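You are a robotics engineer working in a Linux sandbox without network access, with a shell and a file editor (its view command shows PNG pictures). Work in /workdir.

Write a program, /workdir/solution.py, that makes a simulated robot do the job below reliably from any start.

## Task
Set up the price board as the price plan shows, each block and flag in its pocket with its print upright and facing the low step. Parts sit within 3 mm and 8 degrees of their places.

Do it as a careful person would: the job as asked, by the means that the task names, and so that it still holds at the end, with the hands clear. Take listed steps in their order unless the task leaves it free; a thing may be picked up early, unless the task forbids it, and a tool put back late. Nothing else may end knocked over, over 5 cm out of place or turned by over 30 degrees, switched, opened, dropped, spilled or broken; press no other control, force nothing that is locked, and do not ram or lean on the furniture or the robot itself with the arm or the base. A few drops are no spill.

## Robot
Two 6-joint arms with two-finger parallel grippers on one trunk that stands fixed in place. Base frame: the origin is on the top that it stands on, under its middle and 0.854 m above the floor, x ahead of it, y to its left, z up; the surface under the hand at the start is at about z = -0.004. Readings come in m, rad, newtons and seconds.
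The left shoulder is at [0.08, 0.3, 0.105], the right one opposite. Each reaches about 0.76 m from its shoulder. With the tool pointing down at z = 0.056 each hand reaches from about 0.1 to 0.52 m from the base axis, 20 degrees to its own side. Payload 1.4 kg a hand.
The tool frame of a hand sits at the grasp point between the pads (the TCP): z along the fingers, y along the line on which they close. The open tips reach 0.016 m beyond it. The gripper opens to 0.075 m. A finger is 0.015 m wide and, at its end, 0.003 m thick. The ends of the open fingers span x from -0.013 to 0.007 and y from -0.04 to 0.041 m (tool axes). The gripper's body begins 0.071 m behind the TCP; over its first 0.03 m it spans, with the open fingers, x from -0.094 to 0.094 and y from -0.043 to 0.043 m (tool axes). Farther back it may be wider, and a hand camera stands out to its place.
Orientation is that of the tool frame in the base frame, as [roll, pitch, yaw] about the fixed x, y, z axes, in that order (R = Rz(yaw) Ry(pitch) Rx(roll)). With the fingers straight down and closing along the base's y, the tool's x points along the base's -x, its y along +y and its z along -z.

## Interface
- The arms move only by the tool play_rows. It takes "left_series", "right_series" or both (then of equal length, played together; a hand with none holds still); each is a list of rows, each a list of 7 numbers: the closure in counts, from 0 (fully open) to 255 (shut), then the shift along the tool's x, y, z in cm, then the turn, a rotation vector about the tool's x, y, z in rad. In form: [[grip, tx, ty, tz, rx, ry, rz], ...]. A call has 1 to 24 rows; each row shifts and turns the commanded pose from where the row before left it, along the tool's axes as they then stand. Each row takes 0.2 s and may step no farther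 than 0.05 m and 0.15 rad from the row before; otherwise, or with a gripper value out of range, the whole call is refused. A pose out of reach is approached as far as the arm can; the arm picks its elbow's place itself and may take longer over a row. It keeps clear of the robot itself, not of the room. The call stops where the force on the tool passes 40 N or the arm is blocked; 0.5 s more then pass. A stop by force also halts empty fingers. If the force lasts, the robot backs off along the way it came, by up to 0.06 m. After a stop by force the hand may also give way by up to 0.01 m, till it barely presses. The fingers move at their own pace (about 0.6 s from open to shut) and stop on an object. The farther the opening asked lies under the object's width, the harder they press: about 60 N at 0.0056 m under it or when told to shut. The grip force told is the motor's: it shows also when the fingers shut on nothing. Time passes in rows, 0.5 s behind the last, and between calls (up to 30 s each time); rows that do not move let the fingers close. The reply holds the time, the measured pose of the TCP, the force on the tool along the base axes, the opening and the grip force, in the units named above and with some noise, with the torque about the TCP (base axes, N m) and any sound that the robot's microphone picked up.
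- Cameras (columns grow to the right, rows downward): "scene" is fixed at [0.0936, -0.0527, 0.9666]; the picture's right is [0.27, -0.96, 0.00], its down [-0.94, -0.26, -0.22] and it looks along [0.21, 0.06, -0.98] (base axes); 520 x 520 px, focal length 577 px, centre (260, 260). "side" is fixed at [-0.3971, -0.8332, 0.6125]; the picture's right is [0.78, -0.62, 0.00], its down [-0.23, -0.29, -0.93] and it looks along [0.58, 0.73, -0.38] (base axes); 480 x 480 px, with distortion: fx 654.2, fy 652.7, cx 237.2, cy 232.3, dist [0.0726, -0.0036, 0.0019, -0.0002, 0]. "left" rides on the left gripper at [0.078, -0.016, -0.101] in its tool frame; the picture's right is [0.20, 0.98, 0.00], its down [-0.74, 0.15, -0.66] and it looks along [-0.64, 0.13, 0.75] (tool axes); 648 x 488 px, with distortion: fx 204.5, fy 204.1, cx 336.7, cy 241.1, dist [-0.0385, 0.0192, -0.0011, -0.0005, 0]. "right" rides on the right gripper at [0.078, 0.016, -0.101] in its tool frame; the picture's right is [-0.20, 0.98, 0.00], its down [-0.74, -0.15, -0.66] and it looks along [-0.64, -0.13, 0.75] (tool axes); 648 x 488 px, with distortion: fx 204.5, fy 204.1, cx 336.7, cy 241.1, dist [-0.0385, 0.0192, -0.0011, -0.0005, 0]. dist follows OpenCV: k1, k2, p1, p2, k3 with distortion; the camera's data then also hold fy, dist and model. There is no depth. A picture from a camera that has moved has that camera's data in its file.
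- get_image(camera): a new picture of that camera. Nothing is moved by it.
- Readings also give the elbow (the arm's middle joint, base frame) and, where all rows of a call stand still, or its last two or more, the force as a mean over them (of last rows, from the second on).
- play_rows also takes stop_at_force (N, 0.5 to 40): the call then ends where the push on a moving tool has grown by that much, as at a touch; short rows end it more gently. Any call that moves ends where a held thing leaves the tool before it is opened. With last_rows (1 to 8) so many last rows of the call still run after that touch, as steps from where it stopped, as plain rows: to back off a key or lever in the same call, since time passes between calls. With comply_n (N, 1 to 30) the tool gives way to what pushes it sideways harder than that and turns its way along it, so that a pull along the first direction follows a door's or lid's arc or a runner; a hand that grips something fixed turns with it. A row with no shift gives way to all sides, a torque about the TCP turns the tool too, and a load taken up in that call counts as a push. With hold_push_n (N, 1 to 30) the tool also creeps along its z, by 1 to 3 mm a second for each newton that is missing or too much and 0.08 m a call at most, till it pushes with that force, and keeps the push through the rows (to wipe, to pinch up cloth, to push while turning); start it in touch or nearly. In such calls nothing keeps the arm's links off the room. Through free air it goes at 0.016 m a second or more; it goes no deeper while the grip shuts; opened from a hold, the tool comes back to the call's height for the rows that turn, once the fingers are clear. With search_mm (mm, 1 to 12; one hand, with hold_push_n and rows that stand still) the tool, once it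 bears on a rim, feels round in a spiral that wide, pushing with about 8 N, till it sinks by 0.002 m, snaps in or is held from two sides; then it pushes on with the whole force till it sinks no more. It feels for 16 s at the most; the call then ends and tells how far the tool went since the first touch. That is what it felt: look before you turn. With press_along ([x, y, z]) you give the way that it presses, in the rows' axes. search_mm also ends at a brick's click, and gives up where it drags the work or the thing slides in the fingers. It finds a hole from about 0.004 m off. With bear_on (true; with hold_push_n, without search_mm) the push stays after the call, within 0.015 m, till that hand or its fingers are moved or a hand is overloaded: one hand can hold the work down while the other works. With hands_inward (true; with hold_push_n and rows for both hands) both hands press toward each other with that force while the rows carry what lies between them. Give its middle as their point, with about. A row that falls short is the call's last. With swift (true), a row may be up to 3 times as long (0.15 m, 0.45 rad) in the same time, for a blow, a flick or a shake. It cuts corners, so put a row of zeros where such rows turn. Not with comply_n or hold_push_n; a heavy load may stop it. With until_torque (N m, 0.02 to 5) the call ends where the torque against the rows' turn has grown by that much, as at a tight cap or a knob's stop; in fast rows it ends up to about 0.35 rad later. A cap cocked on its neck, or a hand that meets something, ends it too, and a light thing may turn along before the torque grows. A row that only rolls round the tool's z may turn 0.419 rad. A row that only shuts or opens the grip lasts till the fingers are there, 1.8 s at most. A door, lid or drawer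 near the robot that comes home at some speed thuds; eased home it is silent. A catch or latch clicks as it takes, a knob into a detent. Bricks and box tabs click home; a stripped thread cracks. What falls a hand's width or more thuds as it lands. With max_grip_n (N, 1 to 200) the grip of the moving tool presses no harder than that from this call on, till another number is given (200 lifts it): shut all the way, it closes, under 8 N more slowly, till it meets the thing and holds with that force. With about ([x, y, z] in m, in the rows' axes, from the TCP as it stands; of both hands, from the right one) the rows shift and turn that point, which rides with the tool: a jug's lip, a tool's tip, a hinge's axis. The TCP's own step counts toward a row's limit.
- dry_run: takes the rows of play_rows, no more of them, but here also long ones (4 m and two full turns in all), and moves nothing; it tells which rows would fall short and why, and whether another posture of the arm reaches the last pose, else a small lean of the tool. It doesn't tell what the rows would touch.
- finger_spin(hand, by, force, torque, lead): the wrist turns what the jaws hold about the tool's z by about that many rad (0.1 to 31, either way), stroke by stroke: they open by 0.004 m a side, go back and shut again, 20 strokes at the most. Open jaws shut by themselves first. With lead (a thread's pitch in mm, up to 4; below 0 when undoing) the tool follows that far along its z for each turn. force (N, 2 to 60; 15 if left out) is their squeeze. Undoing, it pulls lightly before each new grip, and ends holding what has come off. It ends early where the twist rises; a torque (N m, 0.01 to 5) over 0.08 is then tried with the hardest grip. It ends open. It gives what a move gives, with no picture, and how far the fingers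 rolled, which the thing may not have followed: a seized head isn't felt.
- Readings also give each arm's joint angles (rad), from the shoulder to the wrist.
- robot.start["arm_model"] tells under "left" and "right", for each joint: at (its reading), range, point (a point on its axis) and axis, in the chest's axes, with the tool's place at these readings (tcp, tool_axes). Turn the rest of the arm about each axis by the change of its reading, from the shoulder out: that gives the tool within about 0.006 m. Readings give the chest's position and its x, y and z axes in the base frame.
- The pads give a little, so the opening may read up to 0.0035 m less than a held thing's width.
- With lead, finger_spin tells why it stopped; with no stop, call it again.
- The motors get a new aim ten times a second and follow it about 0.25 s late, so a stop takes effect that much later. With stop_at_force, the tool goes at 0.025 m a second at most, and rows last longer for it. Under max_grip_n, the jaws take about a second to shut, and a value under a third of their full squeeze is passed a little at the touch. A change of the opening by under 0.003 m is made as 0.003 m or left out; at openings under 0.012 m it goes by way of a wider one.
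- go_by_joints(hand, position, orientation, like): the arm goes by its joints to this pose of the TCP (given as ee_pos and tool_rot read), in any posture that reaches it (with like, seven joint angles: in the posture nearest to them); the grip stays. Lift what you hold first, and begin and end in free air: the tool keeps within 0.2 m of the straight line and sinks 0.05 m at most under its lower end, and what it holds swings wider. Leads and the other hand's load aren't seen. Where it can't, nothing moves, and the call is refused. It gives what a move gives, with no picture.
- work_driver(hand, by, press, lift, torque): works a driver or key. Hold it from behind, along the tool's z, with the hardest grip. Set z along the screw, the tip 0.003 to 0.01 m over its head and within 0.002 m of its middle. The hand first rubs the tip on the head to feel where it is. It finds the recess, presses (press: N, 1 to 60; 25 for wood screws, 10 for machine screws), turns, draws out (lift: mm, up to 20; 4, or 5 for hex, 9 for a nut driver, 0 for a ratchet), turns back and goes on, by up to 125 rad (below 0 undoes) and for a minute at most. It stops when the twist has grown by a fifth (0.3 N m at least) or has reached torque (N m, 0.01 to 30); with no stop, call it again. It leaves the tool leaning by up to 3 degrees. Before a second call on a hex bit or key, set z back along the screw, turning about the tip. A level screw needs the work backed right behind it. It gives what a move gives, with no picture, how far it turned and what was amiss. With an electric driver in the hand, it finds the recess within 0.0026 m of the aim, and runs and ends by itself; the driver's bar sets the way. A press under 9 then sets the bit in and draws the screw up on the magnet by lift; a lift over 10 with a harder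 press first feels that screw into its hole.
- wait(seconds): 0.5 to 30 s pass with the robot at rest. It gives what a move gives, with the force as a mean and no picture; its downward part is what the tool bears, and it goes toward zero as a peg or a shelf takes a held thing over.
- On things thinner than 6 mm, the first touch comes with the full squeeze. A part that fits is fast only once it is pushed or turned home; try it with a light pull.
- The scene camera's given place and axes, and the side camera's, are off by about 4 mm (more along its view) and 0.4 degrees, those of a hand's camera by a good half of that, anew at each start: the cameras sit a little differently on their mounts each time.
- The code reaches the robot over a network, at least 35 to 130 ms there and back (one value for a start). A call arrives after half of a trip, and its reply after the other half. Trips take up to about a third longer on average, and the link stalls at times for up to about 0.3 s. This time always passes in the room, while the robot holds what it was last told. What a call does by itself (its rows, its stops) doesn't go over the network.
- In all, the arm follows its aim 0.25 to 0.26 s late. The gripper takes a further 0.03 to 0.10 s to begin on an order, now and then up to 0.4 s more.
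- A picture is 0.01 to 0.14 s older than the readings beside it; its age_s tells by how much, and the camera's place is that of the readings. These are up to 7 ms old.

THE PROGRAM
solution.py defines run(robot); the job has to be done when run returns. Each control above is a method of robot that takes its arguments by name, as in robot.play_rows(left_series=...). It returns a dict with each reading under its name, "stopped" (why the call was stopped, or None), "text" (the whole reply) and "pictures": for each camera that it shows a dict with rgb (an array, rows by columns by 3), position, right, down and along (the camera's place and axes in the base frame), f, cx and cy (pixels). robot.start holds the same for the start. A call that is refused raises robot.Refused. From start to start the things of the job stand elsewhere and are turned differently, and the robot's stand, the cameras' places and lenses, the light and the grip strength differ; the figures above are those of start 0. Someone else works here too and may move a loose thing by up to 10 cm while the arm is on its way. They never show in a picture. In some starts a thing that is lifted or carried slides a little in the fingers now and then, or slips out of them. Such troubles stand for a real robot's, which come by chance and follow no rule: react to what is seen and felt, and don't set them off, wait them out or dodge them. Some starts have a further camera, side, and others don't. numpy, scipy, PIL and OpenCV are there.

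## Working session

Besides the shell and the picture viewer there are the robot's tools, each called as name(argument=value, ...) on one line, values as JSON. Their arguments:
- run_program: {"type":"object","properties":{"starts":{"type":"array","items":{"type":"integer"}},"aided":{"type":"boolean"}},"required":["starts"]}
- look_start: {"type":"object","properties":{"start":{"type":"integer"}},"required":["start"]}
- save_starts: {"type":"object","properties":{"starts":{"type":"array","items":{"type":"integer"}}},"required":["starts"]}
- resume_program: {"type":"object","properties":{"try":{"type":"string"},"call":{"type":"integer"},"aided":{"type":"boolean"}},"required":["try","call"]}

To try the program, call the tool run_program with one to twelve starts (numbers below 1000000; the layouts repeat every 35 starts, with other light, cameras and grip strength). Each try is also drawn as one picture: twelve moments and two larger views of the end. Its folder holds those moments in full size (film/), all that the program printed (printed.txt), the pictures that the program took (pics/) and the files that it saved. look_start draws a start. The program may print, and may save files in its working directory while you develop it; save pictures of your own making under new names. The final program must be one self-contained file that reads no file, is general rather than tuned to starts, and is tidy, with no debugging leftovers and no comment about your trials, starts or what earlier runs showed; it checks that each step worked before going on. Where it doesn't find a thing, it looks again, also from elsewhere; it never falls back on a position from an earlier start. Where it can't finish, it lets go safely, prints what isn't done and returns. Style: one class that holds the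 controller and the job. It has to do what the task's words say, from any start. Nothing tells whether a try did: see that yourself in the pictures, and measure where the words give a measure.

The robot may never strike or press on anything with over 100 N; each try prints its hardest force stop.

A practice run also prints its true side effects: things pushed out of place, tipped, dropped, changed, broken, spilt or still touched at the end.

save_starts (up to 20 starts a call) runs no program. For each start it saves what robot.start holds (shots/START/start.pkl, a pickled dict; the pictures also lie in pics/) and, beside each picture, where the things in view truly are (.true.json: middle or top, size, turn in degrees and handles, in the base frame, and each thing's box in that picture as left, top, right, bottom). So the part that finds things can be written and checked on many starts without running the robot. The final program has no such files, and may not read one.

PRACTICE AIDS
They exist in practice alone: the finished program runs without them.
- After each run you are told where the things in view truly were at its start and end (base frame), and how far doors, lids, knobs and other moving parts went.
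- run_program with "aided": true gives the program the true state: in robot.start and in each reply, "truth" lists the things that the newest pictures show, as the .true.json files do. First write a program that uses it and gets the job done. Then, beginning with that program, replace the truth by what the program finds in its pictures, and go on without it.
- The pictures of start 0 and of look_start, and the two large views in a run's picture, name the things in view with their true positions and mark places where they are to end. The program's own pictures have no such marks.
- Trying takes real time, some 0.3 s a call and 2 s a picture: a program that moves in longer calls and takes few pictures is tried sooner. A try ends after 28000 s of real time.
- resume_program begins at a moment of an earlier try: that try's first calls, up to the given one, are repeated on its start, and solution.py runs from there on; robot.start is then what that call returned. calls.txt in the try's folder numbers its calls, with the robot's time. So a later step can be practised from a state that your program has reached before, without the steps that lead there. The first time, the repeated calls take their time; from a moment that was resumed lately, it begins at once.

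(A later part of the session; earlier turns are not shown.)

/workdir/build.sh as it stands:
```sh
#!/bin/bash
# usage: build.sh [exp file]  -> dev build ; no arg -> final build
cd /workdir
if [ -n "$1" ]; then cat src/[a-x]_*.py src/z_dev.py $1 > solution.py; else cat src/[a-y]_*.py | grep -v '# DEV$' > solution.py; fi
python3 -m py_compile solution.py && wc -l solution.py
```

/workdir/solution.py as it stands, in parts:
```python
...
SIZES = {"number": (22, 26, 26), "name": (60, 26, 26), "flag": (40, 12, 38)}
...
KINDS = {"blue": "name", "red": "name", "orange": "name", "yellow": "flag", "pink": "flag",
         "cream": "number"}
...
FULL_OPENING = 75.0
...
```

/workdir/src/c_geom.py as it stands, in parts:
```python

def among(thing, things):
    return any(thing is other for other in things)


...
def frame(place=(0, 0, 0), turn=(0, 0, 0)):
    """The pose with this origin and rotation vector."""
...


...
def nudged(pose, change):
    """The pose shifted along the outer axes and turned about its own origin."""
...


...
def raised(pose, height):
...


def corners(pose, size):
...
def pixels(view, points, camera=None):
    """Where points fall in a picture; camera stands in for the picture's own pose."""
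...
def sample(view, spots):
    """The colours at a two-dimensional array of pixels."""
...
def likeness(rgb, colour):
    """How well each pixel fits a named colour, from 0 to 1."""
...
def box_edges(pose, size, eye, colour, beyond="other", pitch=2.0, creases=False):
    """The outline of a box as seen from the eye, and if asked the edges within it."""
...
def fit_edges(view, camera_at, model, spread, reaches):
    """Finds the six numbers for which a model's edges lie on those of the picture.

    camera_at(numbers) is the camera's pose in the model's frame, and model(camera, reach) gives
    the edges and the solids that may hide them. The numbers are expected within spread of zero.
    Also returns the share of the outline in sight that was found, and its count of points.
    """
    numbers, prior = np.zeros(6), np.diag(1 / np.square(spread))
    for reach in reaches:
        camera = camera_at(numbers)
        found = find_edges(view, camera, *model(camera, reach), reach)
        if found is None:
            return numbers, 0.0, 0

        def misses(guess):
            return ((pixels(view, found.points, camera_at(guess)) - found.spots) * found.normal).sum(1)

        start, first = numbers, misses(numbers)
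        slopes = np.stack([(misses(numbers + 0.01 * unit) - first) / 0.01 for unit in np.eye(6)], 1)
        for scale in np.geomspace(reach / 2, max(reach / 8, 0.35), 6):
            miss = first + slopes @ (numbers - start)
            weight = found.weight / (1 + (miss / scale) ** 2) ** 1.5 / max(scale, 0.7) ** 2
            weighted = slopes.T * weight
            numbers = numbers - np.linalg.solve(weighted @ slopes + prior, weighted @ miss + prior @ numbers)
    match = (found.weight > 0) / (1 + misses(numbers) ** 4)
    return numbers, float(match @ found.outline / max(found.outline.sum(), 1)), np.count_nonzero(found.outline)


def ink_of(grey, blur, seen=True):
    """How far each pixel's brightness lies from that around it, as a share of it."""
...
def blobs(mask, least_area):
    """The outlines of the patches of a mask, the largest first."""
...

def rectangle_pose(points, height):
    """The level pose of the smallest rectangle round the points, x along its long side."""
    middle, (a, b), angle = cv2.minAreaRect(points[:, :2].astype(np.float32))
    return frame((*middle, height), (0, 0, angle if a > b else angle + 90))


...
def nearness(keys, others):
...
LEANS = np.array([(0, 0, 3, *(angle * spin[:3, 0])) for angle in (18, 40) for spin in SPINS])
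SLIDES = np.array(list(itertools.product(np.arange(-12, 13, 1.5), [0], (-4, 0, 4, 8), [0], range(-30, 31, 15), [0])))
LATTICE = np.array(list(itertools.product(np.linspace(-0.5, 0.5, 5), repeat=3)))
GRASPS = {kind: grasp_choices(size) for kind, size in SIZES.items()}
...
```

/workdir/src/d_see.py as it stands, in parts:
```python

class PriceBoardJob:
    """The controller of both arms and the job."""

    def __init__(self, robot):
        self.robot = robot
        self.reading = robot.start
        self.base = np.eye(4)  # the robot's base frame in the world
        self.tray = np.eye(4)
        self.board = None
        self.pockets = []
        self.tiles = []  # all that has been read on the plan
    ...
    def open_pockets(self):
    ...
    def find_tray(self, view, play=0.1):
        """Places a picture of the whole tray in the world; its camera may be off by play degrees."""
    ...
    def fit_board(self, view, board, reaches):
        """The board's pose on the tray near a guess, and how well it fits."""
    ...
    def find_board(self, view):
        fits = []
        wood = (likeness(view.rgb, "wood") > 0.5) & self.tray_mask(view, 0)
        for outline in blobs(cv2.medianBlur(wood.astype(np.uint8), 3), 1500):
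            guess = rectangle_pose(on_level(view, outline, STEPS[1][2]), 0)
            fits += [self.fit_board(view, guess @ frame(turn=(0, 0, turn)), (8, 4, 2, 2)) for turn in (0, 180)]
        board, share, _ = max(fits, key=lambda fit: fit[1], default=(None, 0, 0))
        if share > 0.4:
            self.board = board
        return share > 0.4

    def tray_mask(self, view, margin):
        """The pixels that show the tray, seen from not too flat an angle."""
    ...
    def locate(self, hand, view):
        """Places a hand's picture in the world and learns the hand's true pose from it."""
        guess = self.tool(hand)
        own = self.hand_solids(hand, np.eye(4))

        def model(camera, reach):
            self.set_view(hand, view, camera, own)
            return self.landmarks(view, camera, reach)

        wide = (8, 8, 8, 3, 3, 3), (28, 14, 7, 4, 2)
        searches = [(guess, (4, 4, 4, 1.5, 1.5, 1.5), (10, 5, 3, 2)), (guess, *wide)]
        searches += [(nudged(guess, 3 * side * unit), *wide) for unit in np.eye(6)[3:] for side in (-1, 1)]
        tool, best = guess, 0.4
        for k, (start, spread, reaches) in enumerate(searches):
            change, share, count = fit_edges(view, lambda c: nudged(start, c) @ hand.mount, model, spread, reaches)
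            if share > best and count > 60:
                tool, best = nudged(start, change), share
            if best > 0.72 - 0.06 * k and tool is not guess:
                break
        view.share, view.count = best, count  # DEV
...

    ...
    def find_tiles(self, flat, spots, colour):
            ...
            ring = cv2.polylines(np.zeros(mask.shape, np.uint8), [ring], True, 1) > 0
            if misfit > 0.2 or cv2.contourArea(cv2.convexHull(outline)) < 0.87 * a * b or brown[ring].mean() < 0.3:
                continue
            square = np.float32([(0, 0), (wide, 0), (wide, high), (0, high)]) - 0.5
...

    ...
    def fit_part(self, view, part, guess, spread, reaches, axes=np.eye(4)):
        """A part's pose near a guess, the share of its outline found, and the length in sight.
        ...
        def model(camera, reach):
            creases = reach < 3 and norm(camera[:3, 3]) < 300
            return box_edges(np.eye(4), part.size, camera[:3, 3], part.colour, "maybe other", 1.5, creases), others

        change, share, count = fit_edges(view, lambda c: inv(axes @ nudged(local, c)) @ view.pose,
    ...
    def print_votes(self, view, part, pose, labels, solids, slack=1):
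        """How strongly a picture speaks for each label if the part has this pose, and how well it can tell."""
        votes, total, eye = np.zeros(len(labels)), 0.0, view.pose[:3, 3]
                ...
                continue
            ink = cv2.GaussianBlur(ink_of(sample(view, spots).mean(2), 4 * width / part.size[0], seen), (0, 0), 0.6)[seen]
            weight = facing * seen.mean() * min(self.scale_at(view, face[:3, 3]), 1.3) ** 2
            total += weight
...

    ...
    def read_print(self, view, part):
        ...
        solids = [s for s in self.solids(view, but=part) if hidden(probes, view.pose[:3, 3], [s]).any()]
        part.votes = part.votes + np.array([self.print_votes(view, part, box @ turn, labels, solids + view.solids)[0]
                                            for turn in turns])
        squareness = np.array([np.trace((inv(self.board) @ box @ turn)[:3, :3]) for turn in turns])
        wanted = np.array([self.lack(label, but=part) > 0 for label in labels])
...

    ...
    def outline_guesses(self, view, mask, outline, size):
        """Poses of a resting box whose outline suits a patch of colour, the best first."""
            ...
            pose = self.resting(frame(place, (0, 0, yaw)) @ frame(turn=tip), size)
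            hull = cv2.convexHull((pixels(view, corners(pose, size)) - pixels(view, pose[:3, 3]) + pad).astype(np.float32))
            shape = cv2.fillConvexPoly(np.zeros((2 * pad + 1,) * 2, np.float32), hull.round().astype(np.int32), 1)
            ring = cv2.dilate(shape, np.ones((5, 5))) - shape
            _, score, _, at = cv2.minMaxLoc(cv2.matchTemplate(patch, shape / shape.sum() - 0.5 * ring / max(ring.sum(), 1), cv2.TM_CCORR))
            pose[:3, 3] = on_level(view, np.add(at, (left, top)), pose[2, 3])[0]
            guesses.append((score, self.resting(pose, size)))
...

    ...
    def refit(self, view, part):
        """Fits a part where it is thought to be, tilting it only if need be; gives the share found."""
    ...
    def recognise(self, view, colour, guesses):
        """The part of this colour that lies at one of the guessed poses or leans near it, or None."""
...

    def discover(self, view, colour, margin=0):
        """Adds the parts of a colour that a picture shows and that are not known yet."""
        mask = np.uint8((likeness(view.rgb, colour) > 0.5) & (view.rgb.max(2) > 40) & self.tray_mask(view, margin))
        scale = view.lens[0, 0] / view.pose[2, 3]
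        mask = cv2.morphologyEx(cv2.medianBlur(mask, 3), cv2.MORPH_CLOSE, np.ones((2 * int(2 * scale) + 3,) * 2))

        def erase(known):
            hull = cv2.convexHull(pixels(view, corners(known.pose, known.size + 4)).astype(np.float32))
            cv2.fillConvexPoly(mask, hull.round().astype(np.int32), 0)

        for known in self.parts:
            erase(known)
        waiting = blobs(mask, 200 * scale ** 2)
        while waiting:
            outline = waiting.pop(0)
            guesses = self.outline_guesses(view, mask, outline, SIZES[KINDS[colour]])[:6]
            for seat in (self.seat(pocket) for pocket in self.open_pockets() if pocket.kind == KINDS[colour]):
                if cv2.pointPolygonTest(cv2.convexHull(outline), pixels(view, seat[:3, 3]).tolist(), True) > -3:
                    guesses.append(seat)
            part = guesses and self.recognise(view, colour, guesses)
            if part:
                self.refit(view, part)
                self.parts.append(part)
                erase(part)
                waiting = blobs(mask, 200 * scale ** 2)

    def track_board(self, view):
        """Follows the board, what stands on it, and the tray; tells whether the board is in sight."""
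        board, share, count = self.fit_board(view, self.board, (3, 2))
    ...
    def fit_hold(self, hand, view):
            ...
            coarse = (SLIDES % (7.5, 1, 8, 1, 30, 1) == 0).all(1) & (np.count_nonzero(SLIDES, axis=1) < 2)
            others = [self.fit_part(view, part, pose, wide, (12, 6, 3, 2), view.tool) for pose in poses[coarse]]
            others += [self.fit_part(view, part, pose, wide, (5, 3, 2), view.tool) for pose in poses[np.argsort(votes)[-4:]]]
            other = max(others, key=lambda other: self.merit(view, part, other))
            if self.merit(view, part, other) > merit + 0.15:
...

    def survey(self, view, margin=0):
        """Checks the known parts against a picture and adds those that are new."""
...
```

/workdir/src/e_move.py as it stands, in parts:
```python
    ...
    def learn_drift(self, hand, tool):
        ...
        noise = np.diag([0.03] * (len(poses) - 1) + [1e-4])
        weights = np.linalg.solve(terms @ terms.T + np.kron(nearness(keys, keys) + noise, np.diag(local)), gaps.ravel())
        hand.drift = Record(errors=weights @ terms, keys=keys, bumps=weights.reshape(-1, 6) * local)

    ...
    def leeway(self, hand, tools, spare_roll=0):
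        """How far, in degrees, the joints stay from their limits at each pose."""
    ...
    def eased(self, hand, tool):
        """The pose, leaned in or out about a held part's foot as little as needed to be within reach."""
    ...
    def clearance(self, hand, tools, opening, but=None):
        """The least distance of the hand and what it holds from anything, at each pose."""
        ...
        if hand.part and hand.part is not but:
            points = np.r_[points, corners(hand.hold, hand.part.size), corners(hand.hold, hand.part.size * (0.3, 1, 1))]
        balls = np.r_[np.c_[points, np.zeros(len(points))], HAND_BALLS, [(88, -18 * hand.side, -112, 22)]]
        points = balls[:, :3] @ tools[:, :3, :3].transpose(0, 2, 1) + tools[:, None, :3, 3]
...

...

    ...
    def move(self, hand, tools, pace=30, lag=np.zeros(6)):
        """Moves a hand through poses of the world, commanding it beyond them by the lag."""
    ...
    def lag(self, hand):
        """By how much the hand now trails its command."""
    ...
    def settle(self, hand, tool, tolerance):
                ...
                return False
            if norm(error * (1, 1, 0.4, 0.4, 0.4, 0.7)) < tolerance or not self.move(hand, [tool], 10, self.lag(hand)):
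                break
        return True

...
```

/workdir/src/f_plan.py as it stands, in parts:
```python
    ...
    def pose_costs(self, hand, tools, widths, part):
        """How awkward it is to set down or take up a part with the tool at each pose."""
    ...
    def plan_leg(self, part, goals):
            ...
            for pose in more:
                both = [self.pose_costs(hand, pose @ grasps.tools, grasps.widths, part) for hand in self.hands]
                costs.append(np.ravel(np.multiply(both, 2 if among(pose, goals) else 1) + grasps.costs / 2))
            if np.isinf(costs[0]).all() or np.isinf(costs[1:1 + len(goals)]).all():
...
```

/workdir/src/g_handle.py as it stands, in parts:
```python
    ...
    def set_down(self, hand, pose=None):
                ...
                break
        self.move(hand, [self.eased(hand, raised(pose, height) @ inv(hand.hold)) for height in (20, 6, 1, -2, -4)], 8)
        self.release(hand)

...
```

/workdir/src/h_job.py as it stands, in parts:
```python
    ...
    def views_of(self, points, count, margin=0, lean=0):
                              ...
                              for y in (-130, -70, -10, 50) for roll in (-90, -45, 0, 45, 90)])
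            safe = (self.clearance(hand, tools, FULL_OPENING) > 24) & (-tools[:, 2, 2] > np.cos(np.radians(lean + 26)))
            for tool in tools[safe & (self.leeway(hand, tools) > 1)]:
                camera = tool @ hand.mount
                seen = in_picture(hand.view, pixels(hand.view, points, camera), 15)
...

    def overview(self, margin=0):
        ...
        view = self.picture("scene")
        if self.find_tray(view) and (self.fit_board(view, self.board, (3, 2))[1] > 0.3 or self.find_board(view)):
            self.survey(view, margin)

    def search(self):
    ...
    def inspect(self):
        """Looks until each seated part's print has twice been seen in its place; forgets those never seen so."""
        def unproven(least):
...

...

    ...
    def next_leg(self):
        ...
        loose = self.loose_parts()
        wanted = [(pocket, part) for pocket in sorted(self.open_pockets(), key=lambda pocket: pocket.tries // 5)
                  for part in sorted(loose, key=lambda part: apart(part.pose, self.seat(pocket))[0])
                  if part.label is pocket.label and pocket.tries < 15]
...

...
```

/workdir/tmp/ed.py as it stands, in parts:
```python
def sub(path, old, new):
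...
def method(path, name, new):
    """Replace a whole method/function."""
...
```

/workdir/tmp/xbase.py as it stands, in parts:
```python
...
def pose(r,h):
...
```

```bash
cd /workdir/tmp && python3 - <<'E'
from ed import *
sub('c_geom.py','''    return numbers, float(match @ found.outline / max(found.outline.sum(), 1)), np.count_nonzero(found.outline)
''','''    share = float(match @ found.outline / max(found.outline.sum(), 1))
    return numbers, share, np.count_nonzero(found.outline)
''')
sub('c_geom.py','''SLIDES = np.array(list(itertools.product(np.arange(-12, 13, 1.5), [0], (-4, 0, 4, 8), [0], range(-30, 31, 15), [0])))
''','''SLIDES = np.array([(x, 0, z, 0, turn, 0)  # how a part may have slid between the fingers
                   for x in np.arange(-12, 13, 1.5) for z in (-4, 0, 4, 8) for turn in range(-30, 31, 15)])
''')
sub('c_geom.py','''
def among(''','''

def among(''')
sub('d_see.py','''
class PriceBoardJob''','''

class PriceBoardJob''')
sub('d_see.py','''            fits += [self.fit_board(view, guess @ frame(turn=(0, 0, turn)), (8, 4, 2, 2)) for turn in (0, 180)]
''','''            fits += [self.fit_board(view, guess @ frame(turn=(0, 0, turn)), (8, 4, 2, 2))
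                     for turn in (0, 180)]
''')
sub('d_see.py','''            change, share, count = fit_edges(view, lambda c: nudged(start, c) @ hand.mount, model, spread, reaches)
''','''            change, share, count = fit_edges(view, lambda c: nudged(start, c) @ hand.mount,
                                             model, spread, reaches)
''')
sub('d_see.py','''            if misfit > 0.2 or cv2.contourArea(cv2.convexHull(outline)) < 0.87 * a * b or brown[ring].mean() < 0.3:
''','''            filled = cv2.contourArea(cv2.convexHull(outline)) / (a * b)
            if misfit > 0.2 or filled < 0.87 or brown[ring].mean() < 0.3:
''')
sub('d_see.py','''            creases = reach < 3 and norm(camera[:3, 3]) < 300
            return box_edges(np.eye(4), part.size, camera[:3, 3], part.colour, "maybe other", 1.5, creases), others
''','''            eye = camera[:3, 3]
            creases = reach < 3 and norm(eye) < 300
            return box_edges(np.eye(4), part.size, eye, part.colour, "maybe other", 1.5, creases), others
''')
sub('d_see.py','''"""How strongly a picture speaks for each label if the part has this pose, and how well it can tell."""''',
 '''"""How strongly a picture speaks for each label on a part at this pose, and how well it can tell."""''')
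sub('d_see.py','''            ink = cv2.GaussianBlur(ink_of(sample(view, spots).mean(2), 4 * width / part.size[0], seen), (0, 0), 0.6)[seen]
''','''            ink = ink_of(sample(view, spots).mean(2), 4 * width / part.size[0], seen)
            ink = cv2.GaussianBlur(ink, (0, 0), 0.6)[seen]
''')
sub('d_see.py','''        part.votes = part.votes + np.array([self.print_votes(view, part, box @ turn, labels, solids + view.solids)[0]
                                            for turn in turns])
''','''        votes = [self.print_votes(view, part, box @ turn, labels, solids + view.solids)[0] for turn in turns]
        part.votes = part.votes + np.array(votes)
''')
sub('d_see.py','''            hull = cv2.convexHull((pixels(view, corners(pose, size)) - pixels(view, pose[:3, 3]) + pad).astype(np.float32))
            shape = cv2.fillConvexPoly(np.zeros((2 * pad + 1,) * 2, np.float32), hull.round().astype(np.int32), 1)
            ring = cv2.dilate(shape, np.ones((5, 5))) - shape
            _, score, _, at = cv2.minMaxLoc(cv2.matchTemplate(patch, shape / shape.sum() - 0.5 * ring / max(ring.sum(), 1), cv2.TM_CCORR))
''','''            shape = np.zeros((2 * pad + 1,) * 2, np.float32)
            fill_hull(shape, pixels(view, corners(pose, size)) - pixels(view, pose[:3, 3]) + pad, 1)
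            ring = cv2.dilate(shape, np.ones((5, 5))) - shape
            template = shape / shape.sum() - 0.5 * ring / max(ring.sum(), 1)
            _, score, _, at = cv2.minMaxLoc(cv2.matchTemplate(patch, template, cv2.TM_CCORR))
''')
sub('c_geom.py','''def rectangle_pose(''','''def fill_hull(mask, spots, value):
    cv2.fillConvexPoly(mask, cv2.convexHull(spots.astype(np.float32)).round().astype(np.int32), value)


def rectangle_pose(''')
method('d_see.py','discover','''
    def discover(self, view, colour, margin=0):
        """Adds the parts of a colour that a picture shows and that are not known yet."""
        mask = (likeness(view.rgb, colour) > 0.5) & (view.rgb.max(2) > 40) & self.tray_mask(view, margin)
        scale = view.lens[0, 0] / view.pose[2, 3]
        kernel = np.ones((2 * int(2 * scale) + 3,) * 2)
        mask = cv2.morphologyEx(cv2.medianBlur(np.uint8(mask), 3), cv2.MORPH_CLOSE, kernel)

        def erase(known):
            fill_hull(mask, pixels(view, corners(known.pose, known.size + 4)), 0)

        for known in self.parts:
            erase(known)
        waiting = blobs(mask, 200 * scale ** 2)
        while waiting:
            outline = waiting.pop(0)
            hull = cv2.convexHull(outline)
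            guesses = self.outline_guesses(view, mask, outline, SIZES[KINDS[colour]])[:6]
            for seat in (self.seat(pocket) for pocket in self.open_pockets() if pocket.kind == KINDS[colour]):
                if cv2.pointPolygonTest(hull, pixels(view, seat[:3, 3]).tolist(), True) > -3:
                    guesses.append(seat)
            part = guesses and self.recognise(view, colour, guesses)
            if part:
                self.refit(view, part)
                self.parts.append(part)
                erase(part)
                waiting = blobs(mask, 200 * scale ** 2)
''')
sub('d_see.py','''            others = [self.fit_part(view, part, pose, wide, (12, 6, 3, 2), view.tool) for pose in poses[coarse]]
            others += [self.fit_part(view, part, pose, wide, (5, 3, 2), view.tool) for pose in poses[np.argsort(votes)[-4:]]]
''','''            starts = [(pose, (12, 6, 3, 2)) for pose in poses[coarse]]
            starts += [(pose, (5, 3, 2)) for pose in poses[np.argsort(votes)[-4:]]]
            others = [self.fit_part(view, part, pose, wide, reaches, view.tool) for pose, reaches in starts]
''')
sub('e_move.py','''        weights = np.linalg.solve(terms @ terms.T + np.kron(nearness(keys, keys) + noise, np.diag(local)), gaps.ravel())
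''','''        covariance = terms @ terms.T + np.kron(nearness(keys, keys) + noise, np.diag(local))
        weights = np.linalg.solve(covariance, gaps.ravel())
''')
sub('e_move.py','''            points = np.r_[points, corners(hand.hold, hand.part.size), corners(hand.hold, hand.part.size * (0.3, 1, 1))]
''','''            size = hand.part.size
            points = np.r_[points, corners(hand.hold, size), corners(hand.hold, size * (0.3, 1, 1))]
''')
sub('e_move.py','''            if norm(error * (1, 1, 0.4, 0.4, 0.4, 0.7)) < tolerance or not self.move(hand, [tool], 10, self.lag(hand)):
''','''            near = norm(error * (1, 1, 0.4, 0.4, 0.4, 0.7)) < tolerance
            if near or not self.move(hand, [tool], 10, self.lag(hand)):
''')
sub('f_plan.py','''                both = [self.pose_costs(hand, pose @ grasps.tools, grasps.widths, part) for hand in self.hands]
''','''                tools = pose @ grasps.tools
                both = [self.pose_costs(hand, tools, grasps.widths, part) for hand in self.hands]
''')
sub('g_handle.py','''        self.move(hand, [self.eased(hand, raised(pose, height) @ inv(hand.hold)) for height in (20, 6, 1, -2, -4)], 8)
''','''        tool = pose @ inv(hand.hold)
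        self.move(hand, [self.eased(hand, raised(tool, height)) for height in (20, 6, 1, -2, -4)], 8)
''')
sub('h_job.py','''            safe = (self.clearance(hand, tools, FULL_OPENING) > 24) & (-tools[:, 2, 2] > np.cos(np.radians(lean + 26)))
            for tool in tools[safe & (self.leeway(hand, tools) > 1)]:
''','''            safe = (self.clearance(hand, tools, FULL_OPENING) > 24) & (self.leeway(hand, tools) > 1)
            for tool in tools[safe & (-tools[:, 2, 2] > np.cos(np.radians(lean + 26)))]:
''')
sub('h_job.py','''        if self.find_tray(view) and (self.fit_board(view, self.board, (3, 2))[1] > 0.3 or self.find_board(view)):
            self.survey(view, margin)
''','''        if self.find_tray(view):
            _, share, _ = self.fit_board(view, self.board, (3, 2))
            if share > 0.3 or self.find_board(view):
                self.survey(view, margin)
''')
sub('h_job.py','''"""Looks until each seated part's print has twice been seen in its place; forgets those never seen so."""''',
'''"""Looks until each seated part's print has twice been seen in place; forgets those never seen so."""''')
sub('h_job.py','''        wanted = [(pocket, part) for pocket in sorted(self.open_pockets(), key=lambda pocket: pocket.tries // 5)
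''','''        pockets = sorted(self.open_pockets(), key=lambda pocket: pocket.tries // 5)
        wanted = [(pocket, part) for pocket in pockets
''')
E
cd .. && ./build.sh && awk 'length>110' solution.py; grep -n -A22 "def discover" solution.py | tail -5; grep -c "def erase" solution.py; cd tmp; python3 v.py 014_start46:63,85 014_start40:70 014_start45:378,381; cat t_scene.py | head -30
```

```text
1549 solution.py
932-                if cv2.pointPolygonTest(hull, pixels(view, seat[:3, 3]).tolist(), True) > -3:
933-                    guesses.append(seat)
934-            part = guesses and self.recognise(view, colour, guesses)
935-            if part:
936-                self.refit(view, part)
1
014_start46 63 True 0.77 513 [ 1.59 -3.17  1.81  1.05  0.32  0.59] 
014_start46 85 True 0.83 330 [ 0.21 -0.19 -0.08 -0.1  -0.08 -0.09] 0.8979636306722444
014_start40 70 True 0.75 426 [ 1.51  0.78 -0.98  0.12  0.02 -0.4 ] 
014_start45 378 True 0.83 378 [-1.67 -1.57 -1.45 -0.37 -0.01 -0.13] 0.9197020267149805
014_start45 381 True 0.70 397 [-0.2  -0.8  -3.15 -0.33  0.44 -0.09] 0.8410673919827668
from lib import *
for i in map(int,sys.argv[1:]) if len(sys.argv)>1 else range(40):
    t0=time.time(); st=geo.load(i); J=PriceBoardJob(Record(start=st)); v=make_view(st['pictures']['scene'])
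    ok=J.find_tray(v),J.find_board(v),J.read_plan(v)
    s=''
    if all(ok):
        for c in KINDS: J.discover(v,c)
        names={id(p.label):n for p,n in zip(J.pockets,'BRS521959888sn')}
        P=sorted(J.parts,key=lambda p:(round(p.pose[0,3]/40),p.pose[1,3]))
        s=''.join(names[id(p.label)] for p in P)+' maxrot %.1f minshare %.2f cert %.3f'%(max(apart(J.board,p.pose)[1] for p in P),min(p.share for p in P),min(p.certainty for p in P))
        s+=''.join(' '+names[id(p.label)]+'!' for p in P if apart(J.board,p.pose)[1]>10)
    print(i,''.join('ny'[int(o)] for o in ok),change_between(np.eye(4),J.board)[[0,1,5]],len(J.labels),s,'%.1fs'%(time.time()-t0))
```

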